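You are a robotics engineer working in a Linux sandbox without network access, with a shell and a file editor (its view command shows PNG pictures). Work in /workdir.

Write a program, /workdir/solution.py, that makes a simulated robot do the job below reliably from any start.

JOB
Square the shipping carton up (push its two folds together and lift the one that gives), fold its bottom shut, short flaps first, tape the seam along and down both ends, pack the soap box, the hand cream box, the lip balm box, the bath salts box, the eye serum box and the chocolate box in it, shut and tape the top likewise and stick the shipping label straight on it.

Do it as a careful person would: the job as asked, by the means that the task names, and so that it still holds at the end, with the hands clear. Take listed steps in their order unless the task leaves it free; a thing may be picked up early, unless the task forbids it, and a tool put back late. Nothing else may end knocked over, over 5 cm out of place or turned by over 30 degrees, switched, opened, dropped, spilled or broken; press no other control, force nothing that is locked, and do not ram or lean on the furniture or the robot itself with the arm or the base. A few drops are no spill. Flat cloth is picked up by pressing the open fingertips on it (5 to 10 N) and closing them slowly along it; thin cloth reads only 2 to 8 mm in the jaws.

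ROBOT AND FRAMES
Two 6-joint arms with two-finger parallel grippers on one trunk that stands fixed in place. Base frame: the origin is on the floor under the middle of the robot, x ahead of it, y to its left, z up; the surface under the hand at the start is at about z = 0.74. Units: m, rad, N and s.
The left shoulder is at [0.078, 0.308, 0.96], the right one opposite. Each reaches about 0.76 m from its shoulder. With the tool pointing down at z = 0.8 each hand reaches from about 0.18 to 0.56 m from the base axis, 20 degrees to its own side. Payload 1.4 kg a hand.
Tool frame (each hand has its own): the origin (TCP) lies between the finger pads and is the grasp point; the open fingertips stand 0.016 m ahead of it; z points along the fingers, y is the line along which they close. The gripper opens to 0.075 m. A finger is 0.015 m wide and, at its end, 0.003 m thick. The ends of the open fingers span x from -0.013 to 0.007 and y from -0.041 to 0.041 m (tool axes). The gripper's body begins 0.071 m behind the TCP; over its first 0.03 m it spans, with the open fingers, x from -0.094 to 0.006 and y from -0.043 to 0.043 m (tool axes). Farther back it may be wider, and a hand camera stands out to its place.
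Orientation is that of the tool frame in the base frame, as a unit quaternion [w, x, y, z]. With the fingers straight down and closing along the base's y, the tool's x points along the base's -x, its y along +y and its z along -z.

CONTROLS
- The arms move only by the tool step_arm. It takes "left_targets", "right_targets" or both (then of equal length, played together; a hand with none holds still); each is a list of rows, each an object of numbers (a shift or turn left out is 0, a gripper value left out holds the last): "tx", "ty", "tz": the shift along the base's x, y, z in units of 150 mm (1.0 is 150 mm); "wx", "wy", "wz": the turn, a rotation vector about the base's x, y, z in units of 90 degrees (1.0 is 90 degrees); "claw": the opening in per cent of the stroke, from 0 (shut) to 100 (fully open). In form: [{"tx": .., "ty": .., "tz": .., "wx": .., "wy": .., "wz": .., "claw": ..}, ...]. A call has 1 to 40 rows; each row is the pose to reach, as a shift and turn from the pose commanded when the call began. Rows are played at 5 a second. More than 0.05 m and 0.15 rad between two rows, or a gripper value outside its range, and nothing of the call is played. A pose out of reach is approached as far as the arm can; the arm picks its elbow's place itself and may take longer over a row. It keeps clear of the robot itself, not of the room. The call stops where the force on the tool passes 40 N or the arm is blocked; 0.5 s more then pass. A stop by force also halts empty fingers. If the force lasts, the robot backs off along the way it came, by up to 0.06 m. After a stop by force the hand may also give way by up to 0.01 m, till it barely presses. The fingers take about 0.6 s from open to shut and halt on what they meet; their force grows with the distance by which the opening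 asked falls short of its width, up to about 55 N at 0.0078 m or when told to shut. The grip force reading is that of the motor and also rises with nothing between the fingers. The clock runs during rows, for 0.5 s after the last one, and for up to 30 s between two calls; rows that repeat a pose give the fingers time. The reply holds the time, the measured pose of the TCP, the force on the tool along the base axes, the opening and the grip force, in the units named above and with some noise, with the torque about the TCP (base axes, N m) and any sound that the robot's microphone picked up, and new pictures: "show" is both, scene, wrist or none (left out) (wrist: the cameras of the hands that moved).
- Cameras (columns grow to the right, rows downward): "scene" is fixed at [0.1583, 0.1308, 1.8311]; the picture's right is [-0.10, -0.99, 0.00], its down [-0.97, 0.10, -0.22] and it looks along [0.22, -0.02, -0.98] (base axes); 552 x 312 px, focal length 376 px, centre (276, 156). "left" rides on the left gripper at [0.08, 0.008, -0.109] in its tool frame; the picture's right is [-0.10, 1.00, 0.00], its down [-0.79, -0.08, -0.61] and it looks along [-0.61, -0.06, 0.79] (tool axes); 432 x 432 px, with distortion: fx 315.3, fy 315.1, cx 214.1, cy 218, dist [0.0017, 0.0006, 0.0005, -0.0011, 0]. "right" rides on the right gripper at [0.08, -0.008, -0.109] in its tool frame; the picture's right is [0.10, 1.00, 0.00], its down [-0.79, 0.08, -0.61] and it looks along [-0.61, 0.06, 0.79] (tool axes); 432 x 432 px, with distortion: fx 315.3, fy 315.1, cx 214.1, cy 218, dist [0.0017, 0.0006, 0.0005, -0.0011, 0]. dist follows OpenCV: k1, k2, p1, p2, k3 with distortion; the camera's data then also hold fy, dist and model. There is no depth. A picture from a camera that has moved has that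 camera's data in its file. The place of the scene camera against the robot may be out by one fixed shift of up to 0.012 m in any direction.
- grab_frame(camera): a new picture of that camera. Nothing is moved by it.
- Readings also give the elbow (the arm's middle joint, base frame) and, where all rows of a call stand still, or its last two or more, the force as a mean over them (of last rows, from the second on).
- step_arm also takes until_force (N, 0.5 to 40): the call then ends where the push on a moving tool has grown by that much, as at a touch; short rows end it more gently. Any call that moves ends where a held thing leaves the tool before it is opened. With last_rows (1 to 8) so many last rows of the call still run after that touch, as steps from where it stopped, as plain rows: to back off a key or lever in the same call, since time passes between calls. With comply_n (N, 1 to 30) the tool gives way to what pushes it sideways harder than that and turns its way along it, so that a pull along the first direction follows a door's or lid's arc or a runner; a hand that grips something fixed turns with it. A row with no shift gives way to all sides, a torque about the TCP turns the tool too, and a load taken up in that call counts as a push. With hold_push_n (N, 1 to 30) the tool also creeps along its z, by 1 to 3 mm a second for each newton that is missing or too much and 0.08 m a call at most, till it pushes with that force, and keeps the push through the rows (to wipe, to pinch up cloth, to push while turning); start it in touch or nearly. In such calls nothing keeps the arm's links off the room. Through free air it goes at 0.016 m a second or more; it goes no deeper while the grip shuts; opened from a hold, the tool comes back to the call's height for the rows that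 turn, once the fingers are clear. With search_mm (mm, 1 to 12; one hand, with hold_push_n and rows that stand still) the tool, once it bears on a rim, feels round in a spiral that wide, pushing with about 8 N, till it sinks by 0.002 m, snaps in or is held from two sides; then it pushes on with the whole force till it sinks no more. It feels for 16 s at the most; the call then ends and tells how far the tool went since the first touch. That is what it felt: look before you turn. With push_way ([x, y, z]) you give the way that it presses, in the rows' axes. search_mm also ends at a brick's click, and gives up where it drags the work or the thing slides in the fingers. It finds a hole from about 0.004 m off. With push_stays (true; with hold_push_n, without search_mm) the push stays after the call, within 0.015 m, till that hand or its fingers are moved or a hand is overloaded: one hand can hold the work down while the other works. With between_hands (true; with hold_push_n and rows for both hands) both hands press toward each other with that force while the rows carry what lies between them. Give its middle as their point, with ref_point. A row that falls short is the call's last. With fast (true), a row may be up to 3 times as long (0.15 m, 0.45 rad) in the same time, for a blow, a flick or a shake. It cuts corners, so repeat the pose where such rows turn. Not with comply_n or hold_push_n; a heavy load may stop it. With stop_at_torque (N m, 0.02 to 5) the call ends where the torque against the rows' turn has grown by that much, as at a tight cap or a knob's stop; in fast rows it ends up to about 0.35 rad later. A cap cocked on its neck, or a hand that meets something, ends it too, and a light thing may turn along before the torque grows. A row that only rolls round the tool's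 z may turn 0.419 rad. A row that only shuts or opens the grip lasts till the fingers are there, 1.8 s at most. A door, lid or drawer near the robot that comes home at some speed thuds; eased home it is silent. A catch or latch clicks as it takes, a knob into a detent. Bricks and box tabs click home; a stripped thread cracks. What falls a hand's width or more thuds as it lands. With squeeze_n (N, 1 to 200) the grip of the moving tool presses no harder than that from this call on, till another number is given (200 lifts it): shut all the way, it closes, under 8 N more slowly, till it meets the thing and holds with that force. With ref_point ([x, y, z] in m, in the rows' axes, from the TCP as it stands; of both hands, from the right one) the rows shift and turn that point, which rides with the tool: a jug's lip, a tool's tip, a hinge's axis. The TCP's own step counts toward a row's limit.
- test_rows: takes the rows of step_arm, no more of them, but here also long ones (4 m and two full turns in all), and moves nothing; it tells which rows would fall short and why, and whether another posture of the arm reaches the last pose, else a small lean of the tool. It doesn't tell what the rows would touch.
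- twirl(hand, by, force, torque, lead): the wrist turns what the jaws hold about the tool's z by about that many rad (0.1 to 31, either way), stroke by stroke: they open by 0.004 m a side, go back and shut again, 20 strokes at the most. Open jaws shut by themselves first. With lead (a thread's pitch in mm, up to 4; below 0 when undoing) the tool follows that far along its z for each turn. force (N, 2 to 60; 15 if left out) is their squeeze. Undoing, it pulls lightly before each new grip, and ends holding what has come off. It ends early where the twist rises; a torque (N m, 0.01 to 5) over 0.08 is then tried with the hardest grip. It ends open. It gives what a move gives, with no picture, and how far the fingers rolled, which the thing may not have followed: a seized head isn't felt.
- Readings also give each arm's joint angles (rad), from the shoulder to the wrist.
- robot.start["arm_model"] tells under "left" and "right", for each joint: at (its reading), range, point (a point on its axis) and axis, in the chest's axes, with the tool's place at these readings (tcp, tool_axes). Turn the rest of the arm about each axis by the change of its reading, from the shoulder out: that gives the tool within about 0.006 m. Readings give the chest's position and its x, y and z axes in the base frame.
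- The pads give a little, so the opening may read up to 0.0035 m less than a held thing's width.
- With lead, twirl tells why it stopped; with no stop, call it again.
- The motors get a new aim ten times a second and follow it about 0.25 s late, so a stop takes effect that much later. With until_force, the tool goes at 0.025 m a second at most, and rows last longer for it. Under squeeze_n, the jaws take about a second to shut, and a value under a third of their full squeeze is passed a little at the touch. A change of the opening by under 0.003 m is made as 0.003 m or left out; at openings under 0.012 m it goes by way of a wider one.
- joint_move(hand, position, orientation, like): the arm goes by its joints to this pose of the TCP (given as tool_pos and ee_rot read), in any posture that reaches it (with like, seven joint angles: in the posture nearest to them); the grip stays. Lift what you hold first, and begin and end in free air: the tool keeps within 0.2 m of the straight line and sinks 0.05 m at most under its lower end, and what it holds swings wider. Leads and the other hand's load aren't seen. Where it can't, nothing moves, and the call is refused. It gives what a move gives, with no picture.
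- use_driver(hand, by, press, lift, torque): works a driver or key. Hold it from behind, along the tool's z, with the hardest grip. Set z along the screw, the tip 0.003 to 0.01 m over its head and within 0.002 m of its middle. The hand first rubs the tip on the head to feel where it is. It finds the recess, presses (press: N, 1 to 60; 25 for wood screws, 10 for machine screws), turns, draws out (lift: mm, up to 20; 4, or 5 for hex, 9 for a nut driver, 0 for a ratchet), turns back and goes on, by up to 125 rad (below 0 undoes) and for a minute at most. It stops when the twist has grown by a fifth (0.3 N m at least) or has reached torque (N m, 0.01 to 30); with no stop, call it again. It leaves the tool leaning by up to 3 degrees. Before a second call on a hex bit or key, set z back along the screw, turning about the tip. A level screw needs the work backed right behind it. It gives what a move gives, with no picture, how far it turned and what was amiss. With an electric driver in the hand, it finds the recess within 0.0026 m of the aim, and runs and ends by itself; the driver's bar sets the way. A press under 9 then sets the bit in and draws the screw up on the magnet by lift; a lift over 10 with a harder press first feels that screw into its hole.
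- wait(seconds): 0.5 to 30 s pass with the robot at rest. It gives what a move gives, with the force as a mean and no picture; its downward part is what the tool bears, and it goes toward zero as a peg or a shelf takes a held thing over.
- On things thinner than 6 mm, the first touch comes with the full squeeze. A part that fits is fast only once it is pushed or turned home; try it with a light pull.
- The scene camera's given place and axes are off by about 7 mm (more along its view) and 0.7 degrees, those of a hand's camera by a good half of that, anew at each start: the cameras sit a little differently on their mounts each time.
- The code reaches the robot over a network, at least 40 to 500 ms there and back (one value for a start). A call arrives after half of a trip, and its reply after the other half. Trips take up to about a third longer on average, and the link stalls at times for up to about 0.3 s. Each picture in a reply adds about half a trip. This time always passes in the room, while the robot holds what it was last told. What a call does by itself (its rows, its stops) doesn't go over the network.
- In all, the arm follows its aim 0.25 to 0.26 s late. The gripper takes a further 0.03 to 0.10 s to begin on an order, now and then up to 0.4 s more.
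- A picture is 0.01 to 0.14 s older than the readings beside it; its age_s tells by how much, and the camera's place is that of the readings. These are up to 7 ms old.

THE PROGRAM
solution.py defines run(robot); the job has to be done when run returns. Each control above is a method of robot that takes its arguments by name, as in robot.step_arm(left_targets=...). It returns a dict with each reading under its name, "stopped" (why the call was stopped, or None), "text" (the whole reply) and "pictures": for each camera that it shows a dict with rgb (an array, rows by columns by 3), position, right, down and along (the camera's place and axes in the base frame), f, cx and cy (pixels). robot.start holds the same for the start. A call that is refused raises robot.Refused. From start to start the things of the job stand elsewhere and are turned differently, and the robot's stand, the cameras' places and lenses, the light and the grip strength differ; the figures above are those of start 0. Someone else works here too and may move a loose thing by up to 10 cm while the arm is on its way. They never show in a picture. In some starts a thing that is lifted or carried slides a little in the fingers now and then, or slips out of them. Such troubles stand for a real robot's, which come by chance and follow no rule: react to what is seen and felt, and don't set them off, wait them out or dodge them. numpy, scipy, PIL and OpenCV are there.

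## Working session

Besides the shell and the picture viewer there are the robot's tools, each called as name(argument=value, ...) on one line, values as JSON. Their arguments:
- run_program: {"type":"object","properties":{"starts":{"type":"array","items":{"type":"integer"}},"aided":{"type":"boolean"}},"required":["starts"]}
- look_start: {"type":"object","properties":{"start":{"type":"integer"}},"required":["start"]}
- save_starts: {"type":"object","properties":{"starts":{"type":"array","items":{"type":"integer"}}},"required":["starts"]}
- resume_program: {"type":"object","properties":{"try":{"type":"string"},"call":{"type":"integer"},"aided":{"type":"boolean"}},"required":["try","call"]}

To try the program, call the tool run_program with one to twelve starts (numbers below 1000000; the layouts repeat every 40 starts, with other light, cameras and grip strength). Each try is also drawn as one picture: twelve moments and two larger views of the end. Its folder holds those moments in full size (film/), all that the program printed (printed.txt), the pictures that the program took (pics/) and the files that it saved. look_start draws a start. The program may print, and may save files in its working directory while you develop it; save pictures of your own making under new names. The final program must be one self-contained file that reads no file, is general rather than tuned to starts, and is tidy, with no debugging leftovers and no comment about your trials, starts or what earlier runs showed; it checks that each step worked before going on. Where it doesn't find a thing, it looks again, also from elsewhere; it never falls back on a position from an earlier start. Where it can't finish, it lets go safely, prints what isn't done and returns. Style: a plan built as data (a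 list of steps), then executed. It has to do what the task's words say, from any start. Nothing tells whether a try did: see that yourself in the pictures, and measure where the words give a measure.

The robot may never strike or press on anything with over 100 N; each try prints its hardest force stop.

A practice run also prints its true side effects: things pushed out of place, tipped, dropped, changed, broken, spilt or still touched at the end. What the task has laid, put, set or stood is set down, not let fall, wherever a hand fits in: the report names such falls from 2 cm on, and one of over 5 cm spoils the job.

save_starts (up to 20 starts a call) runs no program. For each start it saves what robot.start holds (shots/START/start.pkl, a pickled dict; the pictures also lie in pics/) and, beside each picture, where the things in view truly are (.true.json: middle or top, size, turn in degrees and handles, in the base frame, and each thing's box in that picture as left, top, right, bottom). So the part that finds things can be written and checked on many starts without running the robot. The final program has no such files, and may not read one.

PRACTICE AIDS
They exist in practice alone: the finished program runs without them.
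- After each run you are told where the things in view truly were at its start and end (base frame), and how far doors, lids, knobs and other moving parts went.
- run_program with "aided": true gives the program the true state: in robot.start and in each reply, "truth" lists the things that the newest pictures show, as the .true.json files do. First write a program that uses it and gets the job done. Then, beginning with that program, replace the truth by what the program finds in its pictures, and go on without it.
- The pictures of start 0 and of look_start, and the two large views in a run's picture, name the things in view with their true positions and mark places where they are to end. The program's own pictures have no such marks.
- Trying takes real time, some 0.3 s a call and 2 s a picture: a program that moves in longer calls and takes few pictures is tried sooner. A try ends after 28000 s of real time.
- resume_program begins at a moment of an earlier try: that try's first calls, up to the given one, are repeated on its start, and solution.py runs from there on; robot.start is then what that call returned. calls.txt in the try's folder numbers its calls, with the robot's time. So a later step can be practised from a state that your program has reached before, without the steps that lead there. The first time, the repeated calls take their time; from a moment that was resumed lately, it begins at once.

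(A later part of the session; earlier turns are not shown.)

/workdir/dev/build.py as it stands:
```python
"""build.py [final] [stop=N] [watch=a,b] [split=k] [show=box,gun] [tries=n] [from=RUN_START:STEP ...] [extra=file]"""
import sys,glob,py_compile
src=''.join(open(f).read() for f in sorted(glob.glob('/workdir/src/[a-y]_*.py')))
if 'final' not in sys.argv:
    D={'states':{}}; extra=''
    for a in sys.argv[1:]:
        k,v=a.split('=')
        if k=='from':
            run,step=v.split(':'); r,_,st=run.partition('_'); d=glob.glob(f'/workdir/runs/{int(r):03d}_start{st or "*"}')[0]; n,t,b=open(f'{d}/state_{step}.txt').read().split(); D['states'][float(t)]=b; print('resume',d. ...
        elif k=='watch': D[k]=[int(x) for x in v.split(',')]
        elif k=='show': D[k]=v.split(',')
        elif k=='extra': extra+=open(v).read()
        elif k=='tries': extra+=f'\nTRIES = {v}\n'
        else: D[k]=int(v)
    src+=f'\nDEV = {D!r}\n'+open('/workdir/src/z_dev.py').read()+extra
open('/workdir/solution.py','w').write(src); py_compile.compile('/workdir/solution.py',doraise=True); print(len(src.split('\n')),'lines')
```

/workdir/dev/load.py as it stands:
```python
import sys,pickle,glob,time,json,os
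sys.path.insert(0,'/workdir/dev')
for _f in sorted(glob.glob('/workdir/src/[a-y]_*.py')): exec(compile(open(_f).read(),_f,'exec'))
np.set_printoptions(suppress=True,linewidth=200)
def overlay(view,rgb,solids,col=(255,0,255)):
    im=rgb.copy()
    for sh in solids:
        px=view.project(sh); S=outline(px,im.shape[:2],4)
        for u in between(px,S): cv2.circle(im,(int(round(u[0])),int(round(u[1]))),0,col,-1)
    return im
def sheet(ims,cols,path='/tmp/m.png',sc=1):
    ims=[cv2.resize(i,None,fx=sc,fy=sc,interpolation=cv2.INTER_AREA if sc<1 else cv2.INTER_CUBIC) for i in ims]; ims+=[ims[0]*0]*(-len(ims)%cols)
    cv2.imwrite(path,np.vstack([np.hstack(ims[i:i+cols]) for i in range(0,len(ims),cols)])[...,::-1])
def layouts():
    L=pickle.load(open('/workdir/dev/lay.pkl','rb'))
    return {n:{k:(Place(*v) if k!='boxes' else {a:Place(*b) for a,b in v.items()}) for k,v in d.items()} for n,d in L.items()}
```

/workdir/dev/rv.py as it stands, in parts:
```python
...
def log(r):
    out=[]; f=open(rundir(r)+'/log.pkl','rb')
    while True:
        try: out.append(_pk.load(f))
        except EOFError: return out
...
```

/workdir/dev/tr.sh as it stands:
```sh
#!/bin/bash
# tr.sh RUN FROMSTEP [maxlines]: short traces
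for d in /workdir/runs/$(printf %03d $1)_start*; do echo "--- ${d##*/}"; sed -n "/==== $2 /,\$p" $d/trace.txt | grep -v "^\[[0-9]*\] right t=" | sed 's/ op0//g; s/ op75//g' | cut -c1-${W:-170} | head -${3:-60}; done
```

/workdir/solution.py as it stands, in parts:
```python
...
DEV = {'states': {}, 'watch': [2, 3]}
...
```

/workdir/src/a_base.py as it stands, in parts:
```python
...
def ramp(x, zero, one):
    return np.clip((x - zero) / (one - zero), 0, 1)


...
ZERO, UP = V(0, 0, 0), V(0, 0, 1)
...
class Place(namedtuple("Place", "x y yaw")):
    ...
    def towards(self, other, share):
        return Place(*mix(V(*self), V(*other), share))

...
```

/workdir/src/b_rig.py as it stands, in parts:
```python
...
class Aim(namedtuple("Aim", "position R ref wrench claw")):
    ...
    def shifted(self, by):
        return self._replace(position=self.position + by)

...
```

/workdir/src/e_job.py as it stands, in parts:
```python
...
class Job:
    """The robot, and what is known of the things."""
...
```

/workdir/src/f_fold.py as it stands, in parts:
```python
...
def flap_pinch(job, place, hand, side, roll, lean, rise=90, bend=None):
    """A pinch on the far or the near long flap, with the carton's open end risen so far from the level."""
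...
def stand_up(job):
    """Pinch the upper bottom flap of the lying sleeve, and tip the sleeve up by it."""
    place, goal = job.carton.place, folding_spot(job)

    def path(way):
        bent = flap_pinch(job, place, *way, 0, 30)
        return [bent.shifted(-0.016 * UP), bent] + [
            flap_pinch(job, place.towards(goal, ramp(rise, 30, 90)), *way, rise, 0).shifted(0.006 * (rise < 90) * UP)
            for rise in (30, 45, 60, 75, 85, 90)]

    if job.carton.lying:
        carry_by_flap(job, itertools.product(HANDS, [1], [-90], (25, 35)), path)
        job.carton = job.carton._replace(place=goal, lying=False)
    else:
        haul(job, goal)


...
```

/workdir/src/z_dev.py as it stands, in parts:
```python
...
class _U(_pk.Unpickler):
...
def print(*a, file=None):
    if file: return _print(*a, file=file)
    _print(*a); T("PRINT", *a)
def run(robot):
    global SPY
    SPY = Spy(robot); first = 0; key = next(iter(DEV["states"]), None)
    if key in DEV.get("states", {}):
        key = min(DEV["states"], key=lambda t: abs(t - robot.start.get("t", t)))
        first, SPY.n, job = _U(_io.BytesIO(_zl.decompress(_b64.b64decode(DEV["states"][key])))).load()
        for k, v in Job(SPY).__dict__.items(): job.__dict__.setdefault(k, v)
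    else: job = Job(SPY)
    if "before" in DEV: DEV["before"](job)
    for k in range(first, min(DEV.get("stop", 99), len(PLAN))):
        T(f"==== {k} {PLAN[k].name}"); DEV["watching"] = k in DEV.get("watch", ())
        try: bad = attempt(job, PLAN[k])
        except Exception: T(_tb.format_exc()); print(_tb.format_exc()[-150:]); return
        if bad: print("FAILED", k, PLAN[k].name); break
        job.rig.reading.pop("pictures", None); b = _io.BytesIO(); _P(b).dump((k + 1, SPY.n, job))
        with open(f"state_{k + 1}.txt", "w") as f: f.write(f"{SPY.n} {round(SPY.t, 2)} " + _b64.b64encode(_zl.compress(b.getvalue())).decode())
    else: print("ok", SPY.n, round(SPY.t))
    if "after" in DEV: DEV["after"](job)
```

```bash
cd /workdir; dev/tr.sh 67 2
```

```text
--- 067_start34
==== 2 square the carton up
[28] t=62 | l [0.311 0.15  0.853] e[-1  0  3] r0 F[-2  1  0] 
[29] t=67 | l [0.309 0.167 0.829] e[ 1 -1 -1] r1 F[ 1 -1 -2] GIVE13 
[30] scene t=67 in[0.313, 0.044, 0.818] Bb0 Bt0 Bw178 Fb0 Ft0 Lb0 Lt0 Lw2
[31] t=70 | l [0.307 0.17  0.849] e[-0 -1 -1] r2 F[ 1 -0 -0] | r [ 0.405 -0.213  0.854] e[1 0 4] r1 F[-1 -0  0] 
[32] t=74 | l [0.309 0.169 0.736] e[ 2 -1  6] r17 F[-2  0  5] GIVE17 | r [ 0.405 -0.213  0.736] e[1 1 6] r0 F[-2 -0  6] 
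[33] scene t=74 in[0.313, 0.044, 0.818] Bw178 Lb0 Lt0 Lw2 Rb-0 Rt-0 Rw2
[34] t=76 | l [0.313 0.158 0.738] e[ 3 -2  2] r16 F[-0  4  5] GIVE17 | r [ 0.4   -0.199  0.737] e[-2  3 -1] r1 F[ 1 -2  1] 
[35] scene t=76 in[0.313, 0.046, 0.818] Bb0 Bw178 Lb0 Lt0 Lw2 Rb-0 Rw2
[36] t=82 | l [0.353 0.134 0.796] e[-1  1  3] r1 F[-3  7  1] GIVE16 | r [ 0.393 -0.181  0.838] e[-6  8  1] r2 F[-1 -4  3] 
[37] scene t=82 Bb0 Bw120.6 Fb0 Lb0 Lt0 Lw59.4 Rb-0 Rt0 Rw59.4
[38] t=86 | l [0.408 0.053 0.885] e[-2 -2  1] r1 F[-2  8  0] | r [ 0.405 -0.101  0.889] e[-5  1  4] r2 F[-0 -8  0] 
[39] scene t=86 in[0.383, -0.078, 0.872] Bb0 Bw45 Lb0 Lt0 Lw135 Rb-0 Rt0 Rw135
[41] t=102 | l [0.41  0.16  0.979] e[-0 -0 -4] r1 F[-2 -1 -1] | r [ 0.409 -0.169  0.955] e[-1  1 -4] r1 F[-0  1 -1] 
[42] scene t=102 Bb0 Bt0 Bw88 Lb0 Lt0 Rb-0 Rt0 Rw92
[43] t=106 | l [0.336 0.129 1.084] e[ 2 -1 -2] r1 F[ 1 -1  0] | r [ 0.332 -0.124  1.083] e[ 1  2 -2] r1 F[-0 -0 -2] 
[44] left t=106 C[0.426, -0.018, 0.742] y-90 t0 Bb0 Bt0 Bw88 Lb0 Lw92 Rb-0 Rt0 Rw92
    fit [ 0.425 -0.021  0.54   6.737 -4.081 -2.014 -0.329 -6.074] share 0.88 n 250
==== 3 stand it bottom up
[46] t=111 | l [0.283 0.022 0.936] e[ 1 -2  2] r0 F[0 0 1] | r [ 0.181 -0.227  1.066] e[2 1 1] r1 F[0 0 1] 
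[47] t=113 | l [ 0.327 -0.012  0.907] e[-1  1  0] r0 F[-2  1  1] 
[48] scene t=113 C[0.426, -0.018, 0.742] y-90 t0 Bb0 Bt0 Bw88 Fb0.1 Lb0 Lw92 Rb-0 Rw92
[49] t=115 | l [ 0.332 -0.017  0.935] e[ 4 -4 12] r2 F[ 0 -1  1] op3 
[50] scene t=115 C[0.418, -0.02, 0.75] y-90 t7 Bb-20.3 Bt0 Bw89.2 Fb0.1 Lb0 Lw90.8 Rb-0 Rw90.8
[51] t=120 | l [0.517 0.031 1.004] e[30 -0 36] r11 F[-3  2  2] op3 
[52] scene t=120 C[0.38, -0.021, 0.863] y-75 t81 in[0.447, -0.003, 0.916] Bb-2.8 Bw84.8 Fb0.1 Lb0 Lw95.2 Rb-0 Rw95.2
[53] t=122 | l [0.491 0.03  0.974] e[ 4 -1  6] r1 F[0 1 1] op40 
[54] scene t=122 C[0.361, -0.025, 0.864] y-72 t90 in[0.434, -0.001, 0.906] Bb-5.1 Bw87.1 Fb0.1 Lb0 Lw92.9 Rb-0 Rw92.9
[55] t=124 | l [0.476 0.069 1.022] e[ 0 -1 -4] r0 F[-2  1 -2] op40 
[56] scene t=124 C[0.355, -0.026, 0.864] y-69 t90 in[0.426, 0.002, 0.906] Bb-5.1 Bw87.3 Fb0.1 Lb0 Lw92.7 Rb-0 Rw92.7
[57] t=126 | l [0.326 0.13  1.086] e[ 3 -1 -0] r0 F[ 1 -0  2] | r [ 0.319 -0.127  1.084] e[-1 -2 -0] r1 F[-1 -0 -1] 
[58] left t=126 C[0.355, -0.026, 0.864] y-69 t90 in[0.426, 0.002, 0.906] Bb-5.1 Bw87.3 Fb0.1 Lb0 Lw92.7 Rb-0 Rw92.7
    fit [ 0.425  0.008 21.061  4.164  2.761 -0.413 -2.536 -0.261] share 0.78 n 241
PRINT stand it bottom up: its check failed
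PRINT FAILED 3 stand it bottom up
--- 067_start8
==== 2 square the carton up
[26] t=61 | l [0.443 0.324 0.85 ] e[ 1 -2 -0] r1 F[ 2 -0  1] | r [ 0.486 -0.029  0.851] e[-0 -3  1] r0 F[-5 -3 -1] 
[27] t=67 | l [0.437 0.343 0.827] e[-4 -0 -3] r1 F[-1  0 -2] | r [ 0.487 -0.046  0.826] e[-1 -3 -4] r0 F[ 2  1 -0] 
[28] scene t=67 C[0.471, 0.225, 0.742] y-83 t0 in[0.43, 0.22, 0.818] Bb0 Bw178 Lb0 Lw2 Rb-0 Rw2
[29] t=70 | l [0.438 0.345 0.852] e[-2 -1  2] r0 F[-3 -3 -1] | r [ 0.489 -0.047  0.849] e[ 0 -0 -1] r0 F[2 2 0] 
[30] t=73 | l [0.441 0.347 0.742] e[ 1  1 12] r0 F[-2  1  5] | r [ 0.491 -0.046  0.739] e[2 1 9] r1 F[-1 -0  3] 
[31] scene t=73 C[0.471, 0.225, 0.742] y-83 t0 Bw178 Lb0 Lt0 Lw2 Rb-0 Rt-0 Rw2
[32] t=76 | l [0.44  0.332 0.742] e[-2 -3  0] r1 F[0 4 4] | r [ 0.485 -0.03   0.741] e[-2  6  1] r2 F[-1 -3  1] 
[33] scene t=76 C[0.472, 0.226, 0.742] y-83 t0 Bb0 Bw178 Lb0 Lw2 Rb-0 Rt-0 Rw2
[34] t=83 | l [0.43  0.276 0.798] e[ 1 -2 -1] r0 F[ 1  7 -2] | r [ 0.459 -0.031  0.85 ] e[ 7 16 11] r4 F[ 3 -2  2] 
[35] scene t=83 C[0.458, 0.173, 0.771] y-85 t15 Bb0 Bw115.7 Lb0 Lt0 Lw64.3 Rb0.2 Rt-0 Rw64.3
[36] t=87 | l [0.409 0.158 0.889] e[-1 -3 -0] r1 F[ 3  8 -1] | r [0.411 0.004 0.892] e[ 1 -1  3] r1 F[-1 -8 -1] 
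[37] scene t=87 C[0.431, 0.079, 0.816] y-89 t43 Bb0 Bw45 Lb0 Lt0 Lw135 Rb0.2 Rt-0 Rw135
[39] t=104 | l [0.407 0.265 0.986] e[-3 -2 -3] r1 F[-1  0 -1] | r [ 0.41  -0.064  0.956] e[-0 -0 -6] r1 F[-1 -1 -1] 
[40] scene t=104 C[0.434, 0.089, 0.742] y-91 t0 Bb0.1 Bt0.1 Bw87.9 Lb0 Lw92.1 Rb0.2 Rt-0 Rw92.1
[41] t=108 | l [0.347 0.238 1.087] e[1 0 0] r0 F[3 0 3] | r [ 0.321 -0.02   1.078] e[ 0 -0 -2] r0 F[1 0 1] 
[42] left t=108 C[0.434, 0.089, 0.742] y-91 t0 Bb0.1 Bt0.1 Bw87.9 Lb0 Lt0 Lw92.1 Rb0.2 Rw92.1
    fit [ 0.431  0.091 -1.43   3.878 -4.752 -3.938 -1.588 -1.773] share 0.84 n 253
==== 3 stand it bottom up
[44] t=114 | l [0.284 0.126 0.937] e[-1 -1  0] r0 F[ 1 -0  1] | r [ 0.181 -0.231  1.063] e[2 1 1] r0 F[0 0 0] 
[45] t=116 | l [0.332 0.1   0.906] e[-3  1 -1] r1 F[-1  1  1] 
[46] scene t=116 C[0.434, 0.089, 0.742] y-91 t0 Bb0.1 Bt0.1 Bw87.9 Fb0 Lb0 Lw92.1 Rb0.2 Rw92.1
[47] t=118 | l [0.34  0.092 0.939] e[ 6 -6 16] r3 F[ 1 -1  1] op3 
[48] scene t=118 C[0.425, 0.087, 0.753] y-91 t8 Bb-18.2 Bt0.1 Bw90.1 Fb0 Lb0 Lw89.9 Rb0.2 Rw89.9
[49] t=124 | l [0.522 0.14  1.006] e[34  7 38] r13 F[6 0 7] op3 
[50] scene t=124 C[0.416, 0.099, 0.853] y-78 t72 in[0.475, 0.112, 0.917] Bb-4.2 Bw84.6 Fb0 Lb0 Lw95.4 Rb0.2 Rw95.4
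[51] t=126 | l [0.494 0.136 0.974] e[6 2 6] r2 F[ 2 -0  4] op40 
[52] scene t=126 C[0.403, 0.095, 0.851] y-78 t66 in[0.455, 0.107, 0.921] Bb-3.8 Bt0.1 Bw85.7 Fb0 Lb0 Lw94.3 Rb0.2
[53] t=128 | l [0.481 0.161 1.026] e[ 1 -0 -5] r1 F[-4  1 -3] op40 GIVE2 
[54] scene t=128 C[0.408, 0.096, 0.854] y-77 t67 in[0.461, 0.108, 0.922] Bb-4.6 Bw87.9 Fb0 Lb0 Lw92.1 Rb0.2 Rw92.1
[55] t=131 | l [0.34  0.237 1.087] e[ 3 -1  1] r1 F[1 0 1] | r [ 0.31  -0.023  1.075] e[ 0 -3 -4] r1 F[-2 -2 -3] 
[56] left t=131 C[0.486, 0.115, 0.864] y-76 t90 in[0.56, 0.133, 0.906] Bb-4.8 Fb0 Lb0 Lt0 Lw91.2 Rb0.2 Rw91.2
    fit [ 0.56   0.136 14.327  1.482 -3.793  6.268  0.046 -0.235] share 0.85 n 176
PRINT stand it bottom up: its check failed
PRINT FAILED 3 stand it bottom up
```

```bash
cd /workdir; python3 - <<'E'
p='src/f_fold.py'; s=open(p).read()
old=s[s.index("        return [bent.shifted(-0.016 * UP), bent] + ["):s.index("    if job.carton.lying:")]
new='''        return [bent.shifted(-0.016 * UP), bent] + [
            flap_pinch(job, place.towards(goal, ramp(rise, 25, 90)), *way, rise, 5).shifted(lift * UP)
            for rise, lift in ((25, 0.02), (40, 0.035), (60, 0.035), (75, 0.03), (90, 0.025), (90, 0.01), (90, 0.001))]

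'''
s=s.replace(old,new); open(p,'w').write(s)
E
python3 dev/build.py tries=1 watch=3 from=67_8:3 from=67_34:3
```

```text
resume 067_start8 call 43
resume 067_start34 call 45
1237 lines
```

```bash
cd /workdir; python3 - <<'E'
exec(open('/workdir/dev/rv.py').read())
L=log('67_8'); print([k for k in L[42]]); print(L[42]['text'][:600])
E
python3 - <<'E'
p='/workdir/src/z_dev.py'; s=open(p).read()
old=s[s.index('        key = min(DEV["states"]'):s.index("        for k, v in Job(SPY)")]
new='''        loaded = [_U(_io.BytesIO(_zl.decompress(_b64.b64decode(b)))).load() for b in DEV["states"].values()]
        first, SPY.n, job = min(loaded, key=lambda e: sum(np.abs(np.subtract(e[2].rig.reading[k], robot.start[k])).sum() for k in ("left_joint angles", "right_joint angles") if k in robot.start))
'''
open(p,'w').write(s.replace(old,new))
E
```

```text
['n', 'call', 'stopped', 'text', 'taken', 'truth']
taken
```

```bash
cd /workdir; python3 dev/build.py tries=1 watch=3 from=67_8:3 from=67_34:3
```

```text
resume 067_start8 call 43
resume 067_start34 call 45
1237 lines
```

resume_program(try="067_start8", call=43, aided=true)

```text
start 8: the program ran to its end; ended at 209 s after 37 calls; force stops 0; side effects: none; picture: runs/068_start8/film.png
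truly, at the start (base frame, m): shipping carton middle [0.471, 0.225, 0.742], turned -83.0 degrees; soap box middle [0.407, 0.404, 0.754], turned -78.0 degrees; hand cream box middle [0.37, 0.532, 0.755], turned -74.0 degrees; lip balm box middle [0.522, 0.413, 0.752], turned -108.0 degrees; bath salts box middle [0.531, 0.547, 0.756], turned -106.0 degrees; eye serum box middle [0.625, 0.405, 0.756], turned -90.0 degrees; chocolate box middle [0.678, 0.488, 0.751], turned -66.0 degrees; shipping label middle [0.41, -0.317, 0.815], turned -89.0 degrees; shipping carton back bottom flap middle [0.404, 0.066, 0.751], turned to 0.0 degrees (shut 90.0, open 0.0); shipping carton left bottom flap middle [0.385, 0.25, 0.748], turned to 0.0 degrees (shut 90.0, open 0.0); shipping carton front bottom flap middle [0.386, 0.215, 0.742], turned to 0.0 degrees (shut 90.0, open 0.0); shipping carton back wall middle [0.49, 0.077, 0.751], turned to 178.0 degrees (shut 90.0, open 0.0); shipping carton left wall middle [0.467, 0.26, 0.748], turned to 2.0 degrees (shut 90.0, open 0.0); blue tape gun middle [0.485, -0.108, 0.769], turned 0.0 degrees; shipping carton left top flap middle [0.549, 0.27, 0.748], turned to 0.0 degrees (shut 90.0, open 0.0); shipping carton back top flap middle [0.575, 0.087, 0.751], turned to 0.0 degrees (shut 90.0, open 0.0)
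truly, at the end (base frame, m): shipping carton middle [0.324, 0.079, 0.864], turned -71.0 degrees; soap box middle [0.407, 0.405, 0.754], turned -77.0 degrees; shipping carton inside top [0.396, 0.103, 0.906], turned -71.0 degrees; hand cream box middle [0.37, 0.532, 0.755], turned -74.0 degrees; lip balm box middle [0.522, 0.413, 0.752], turned -108.0 degrees; bath salts box middle [0.531, 0.547, 0.756], turned -106.0 degrees; eye serum box middle [0.625, 0.405, 0.756], turned -90.0 degrees; chocolate box middle [0.678, 0.488, 0.751], turned -66.0 degrees; shipping label middle [0.41, -0.317, 0.815], turned -89.0 degrees; shipping carton left bottom flap middle [0.372, 0.17, 0.909], turned to 88.6 degrees (shut 90.0, open 0.0); shipping carton right bottom flap middle [0.422, 0.032, 0.91], turned to 87.0 degrees (shut 90.0, open 0.0); shipping carton back bottom flap middle [0.461, 0.12, 0.949], turned to 15.7 degrees (shut 90.0, open 0.0); shipping carton left wall middle [0.361, 0.207, 0.864], turned to 87.9 degrees (shut 90.0, open 0.0); shipping carton right wall middle [0.434, -0.005, 0.864], turned to 87.9 degrees (shut 90.0, open 0.0); shipping carton front bottom flap middle [0.352, 0.088, 0.936], turned to 51.8 degrees (shut 90.0, open 0.0); shipping carton back wall middle [0.471, 0.123, 0.864], turned to 92.1 degrees (shut 90.0, open 0.0)
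truly, parts that move: shipping carton back bottom flap turns from 90 (shut) to 0 (open) degrees: 0 at the start, -18.5 to 28 on the way, 15.7 at the end; shipping carton left bottom flap turns from 90 (shut) to 0 (open) degrees: 0 at the start, 0 to 139.4 on the way, 88.6 at the end; shipping carton front bottom flap turns from 90 (shut) to 0 (open) degrees: 0 at the start, -0.9 to 90.3 on the way, 51.8 at the end; shipping carton back wall turns from 90 (shut) to 0 (open) degrees: 178 at the start, 45 to 178 on the way, 92.1 at the end; shipping carton left wall turns from 90 (shut) to 0 (open) degrees: 2 at the start, 2 to 135 on the way, 87.9 at the end; shipping carton left top flap turns from 90 (shut) to 0 (open) degrees: 0 at the start, 0 to 0 on the way, 0 at the end; shipping carton back top flap turns from 90 (shut) to 0 (open) degrees: 0 at the start, 0 to 0.1 on the way, 0.1 at the end; shipping carton front top flap turns from 90 (shut) to 0 (open) degrees: 0 at the start, 0 to 2.1 on the way, 1.2 at the end
fold the long bottom flaps: the carton does not stand as it should
FAILED 5 fold the long bottom flaps
```

```bash
cd /workdir; dev/tr.sh 68 3
```

```text
--- 068_start8
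==== 3 stand it bottom up
[44] t=114 | l [0.289 0.136 0.936] e[-0 -1  2] r1 F[ 2 -1  0] | r [ 0.182 -0.232  1.063] e[2 0 1] r0 F[-0  0 -0] 
[45] t=116 | l [0.332 0.1   0.906] e[-3  1 -1] r0 F[-1  0  0] 
[46] scene t=116 C[0.434, 0.089, 0.742] y-91 t0 Bb0.1 Bt0.1 Bw87.9 Fb0 Lb0 Lw92.1 Rb0.2 Rw92.1
[47] t=119 | l [0.34  0.093 0.938] e[ 5 -6 15] r3 F[1 0 0] op3 
[48] scene t=119 C[0.425, 0.087, 0.752] y-91 t7 Bb-18.5 Bt0.1 Bw89.5 Fb0 Lb0 Lw90.5 Rb0.2 Rw90.5
[49] t=124 | l [0.496 0.133 0.973] e[ 3 -2  4] r1 F[-1  0  2] op3 
[50] scene t=124 C[0.344, 0.099, 0.864] y-76 t90 in[0.419, 0.117, 0.906] Bb-3.6 Bw92.8 Fb0 Lb0 Lw87.2 Rb0.2 Rw87.2
[51] t=127 | l [0.494 0.133 0.971] e[ 1 -1  2] r0 F[-0  0 -1] op40 
[52] scene t=127 C[0.344, 0.099, 0.864] y-76 t90 in[0.419, 0.118, 0.906] Bb-4.5 Bw92.9 Fb0 Lb0 Lw87.1 Rb0.2 Rw87.1
[53] t=129 | l [0.488 0.174 1.02 ] e[ 1 -1 -6] r1 F[ 0 -0 -1] op40 
[54] scene t=129 C[0.344, 0.099, 0.864] y-76 t90 in[0.419, 0.118, 0.906] Bb-4.5 Bw92.9 Fb0 Lb0 Lw87.1 Rb0.2 Rw87.1
[55] t=132 | l [0.339 0.235 1.088] e[ 3 -3  1] r1 F[2 0 2] | r [ 0.31  -0.023  1.075] e[-0 -3 -5] r1 F[ 0 -2 -3] 
[56] left t=132 C[0.344, 0.099, 0.864] y-76 t90 in[0.419, 0.118, 0.906] Bb-4.5 Bw92.9 Fb0 Lb0 Lw87.1 Rb0.2 Rw87.1
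    fit [ 0.42   0.112 14.991 -2.752 -2.896  7.126 -3.743  0.401] share 0.77 n 273
==== 4 fold the short bottom flaps
[58] t=136 | l [0.373 0.293 0.995] e[ 1 -1  1] r1 F[-0 -1 -0] | r [ 0.466 -0.072  0.994] e[-3 -2 -0] r1 F[-2 -1  0] 
[59] t=141 | l [0.397 0.186 0.875] e[-6  9 -6] r3 F[-0 -3  3] | r [0.438 0.035 0.874] e[  0 -12  -7] r3 F[-2  2  2] 
[61] t=157 | l [0.378 0.273 1.01 ] e[ 1 -2 -4] r0 F[-2 -1 -1] | r [ 0.464 -0.05   1.016] e[1 0 2] r1 F[-2 -1 -1] 
[62] t=160 | l [0.343 0.242 1.085] e[ 1  1 -1] r1 F[ 1 -0  0] | r [ 0.316 -0.018  1.079] e[ 0 -1 -0] r1 F[2 1 1] 
[63] left t=160 C[0.342, 0.094, 0.864] y-75 t90 in[0.416, 0.113, 0.906] Bb-5.5 Bw92.5 Fb-0.9 Lb84.3 Lw87.5 Rb84.5 Rw87.5
    fit [ 0.418  0.108 15.196 -4.547 82.938 85.274 -5.622 -1.171] share 0.71 n 215
==== 5 fold the long bottom flaps
[65] t=165 | l [0.474 0.3   1.023] e[-1 -0  3] r1 F[-3 -1 -1] | r [ 0.363 -0.083  1.018] e[ 2  0 -2] r0 F[1 1 2] 
[66] t=170 | l [0.488 0.127 0.973] e[2 0 3] r1 F[-2 -1  0] | r [0.388 0.099 0.916] e[-4 -3 -8] r2 F[2 2 8] 
[68] t=181 | l [0.493 0.127 0.974] e[ 5 -0  4] r1 F[ 2  0 -0] | r [0.332 0.085 0.892] e[-6 -2  0] r1 F[-2 -2  1] 
[69] t=184 | l [0.48  0.136 0.926] e[36 20  2] r9 F[ 5 -0  7] | r [0.332 0.085 0.893] e[-6 -2  1] r1 F[-3 -3  2] 
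[71] t=193 | l [0.435 0.267 1.007] e[ 0 -2 -5] r1 F[-1 -0 -1] | r [0.308 0.079 0.988] e[-1 -0 -4] r1 F[ 1  0 -1] 
[72] t=198 | l [0.34  0.236 1.087] e[ 0 -2 -0] r0 F[-2  0 -3] | r [ 0.314 -0.022  1.079] e[ 0 -2 -1] r0 F[-0 -2 -1] 
[73] left t=198 C[0.324, 0.079, 0.864] y-71 t90 in[0.396, 0.103, 0.906] Bb15.7 Bw92.1 Fb51.8 Lb88.6 Lw87.9 Rb87 Rw87.9
    fit [ 0.402  0.099 22.457 -4.541 79.649 83.194 51.015 47.164] share 0.44 n 139
    fit [ 0.417  0.101 30.811 -7.179 83.807 84.953 35.87  46.615] share 0.34 n 106
[75] t=202 | l [0.245 0.198 1.107] e[ 2 -1 -0] r0 F[ 0  1 -0] | r [0.238 0.003 1.096] e[ 1 -0 -1] r1 F[0 2 1] 
[76] left t=202 C[0.324, 0.079, 0.864] y-71 t90 Bb15.7 Bw92.1 Fb51.8 Ft1.2 Lb88.6 Lw87.9 Rb87 Rw87.9
    fit [ 0.4    0.101 18.966 -4.726 82.094 84.211 49.982 50.03 ] share 0.43 n 305
    fit [ 0.4    0.101 18.966 -4.726 82.094 84.211 49.982 50.03 ] share 0.43 n 305
[78] t=208 | l [0.376 0.261 1.049] e[-1 -1  0] r1 F[-2 -1 -3] | r [ 0.413 -0.071  1.052] e[ 3  1 -2] r2 F[-3 -0 -3] 
[79] left t=208 C[0.324, 0.079, 0.864] y-71 t90 in[0.396, 0.103, 0.906] Bb15.7 Bw92.1 Fb51.8 Lb88.6 Lw87.9 Rb87 Rw87.9
    fit [ 0.397  0.105 19.348 -0.59  84.633 85.209 52.568 51.038] share 0.47 n 495
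    fit [ 0.397  0.105 19.348 -0.59  84.633 85.209 52.568 51.038] share 0.47 n 495
PRINT fold the long bottom flaps: the carton does not stand as it should
PRINT FAILED 5 fold the long bottom flaps
```

```bash
cd /workdir; ls; wc -l src/*.py dev/*.py
```

```text
__pycache__
dev
pics
runs
shots
solution.py
src
start0
   108 src/a_base.py
   292 src/b_rig.py
   227 src/c_vision.py
   160 src/d_things.py
    97 src/e_job.py
   223 src/f_fold.py
    49 src/y_plan.py
    76 src/z_dev.py
     1 dev/_res.py
     1 dev/aik.py
    23 dev/all40.py
    16 dev/build.py
     8 dev/crop.py
    48 dev/dry.py
    17 dev/e1.py
    23 dev/e10.py
    21 dev/e11.py
    14 dev/e12.py
     5 dev/e13.py
    21 dev/e14.py
    15 dev/e15.py
    49 dev/e16.py
     8 dev/e17.py
    15 dev/e18.py
    13 dev/e19.py
    22 dev/e2.py
    14 dev/e20.py
    26 dev/e21.py
    19 dev/e22.py
    34 dev/e23.py
    11 dev/e24.py
     6 dev/e25.py
    24 dev/e26.py
    16 dev/e3.py
    16 dev/e4.py
    20 dev/e5.py
     5 dev/e6.py
    14 dev/e7.py
    16 dev/e8.py
    29 dev/e9.py
    37 dev/fake.py
    20 dev/geo.py
    12 dev/lay.py
   284 dev/lib0.py
    78 dev/lib1.py
    47 dev/lib2.py
    30 dev/lib3.py
    16 dev/load.py
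    11 dev/mont.py
    20 dev/pe.py
    26 dev/r2.py
    17 dev/r3.py
    21 dev/reach.py
    12 dev/res.py
    29 dev/rv.py
    15 dev/t0.py
    76 dev/vis0.py
    19 dev/x1.py
  2572 total
```

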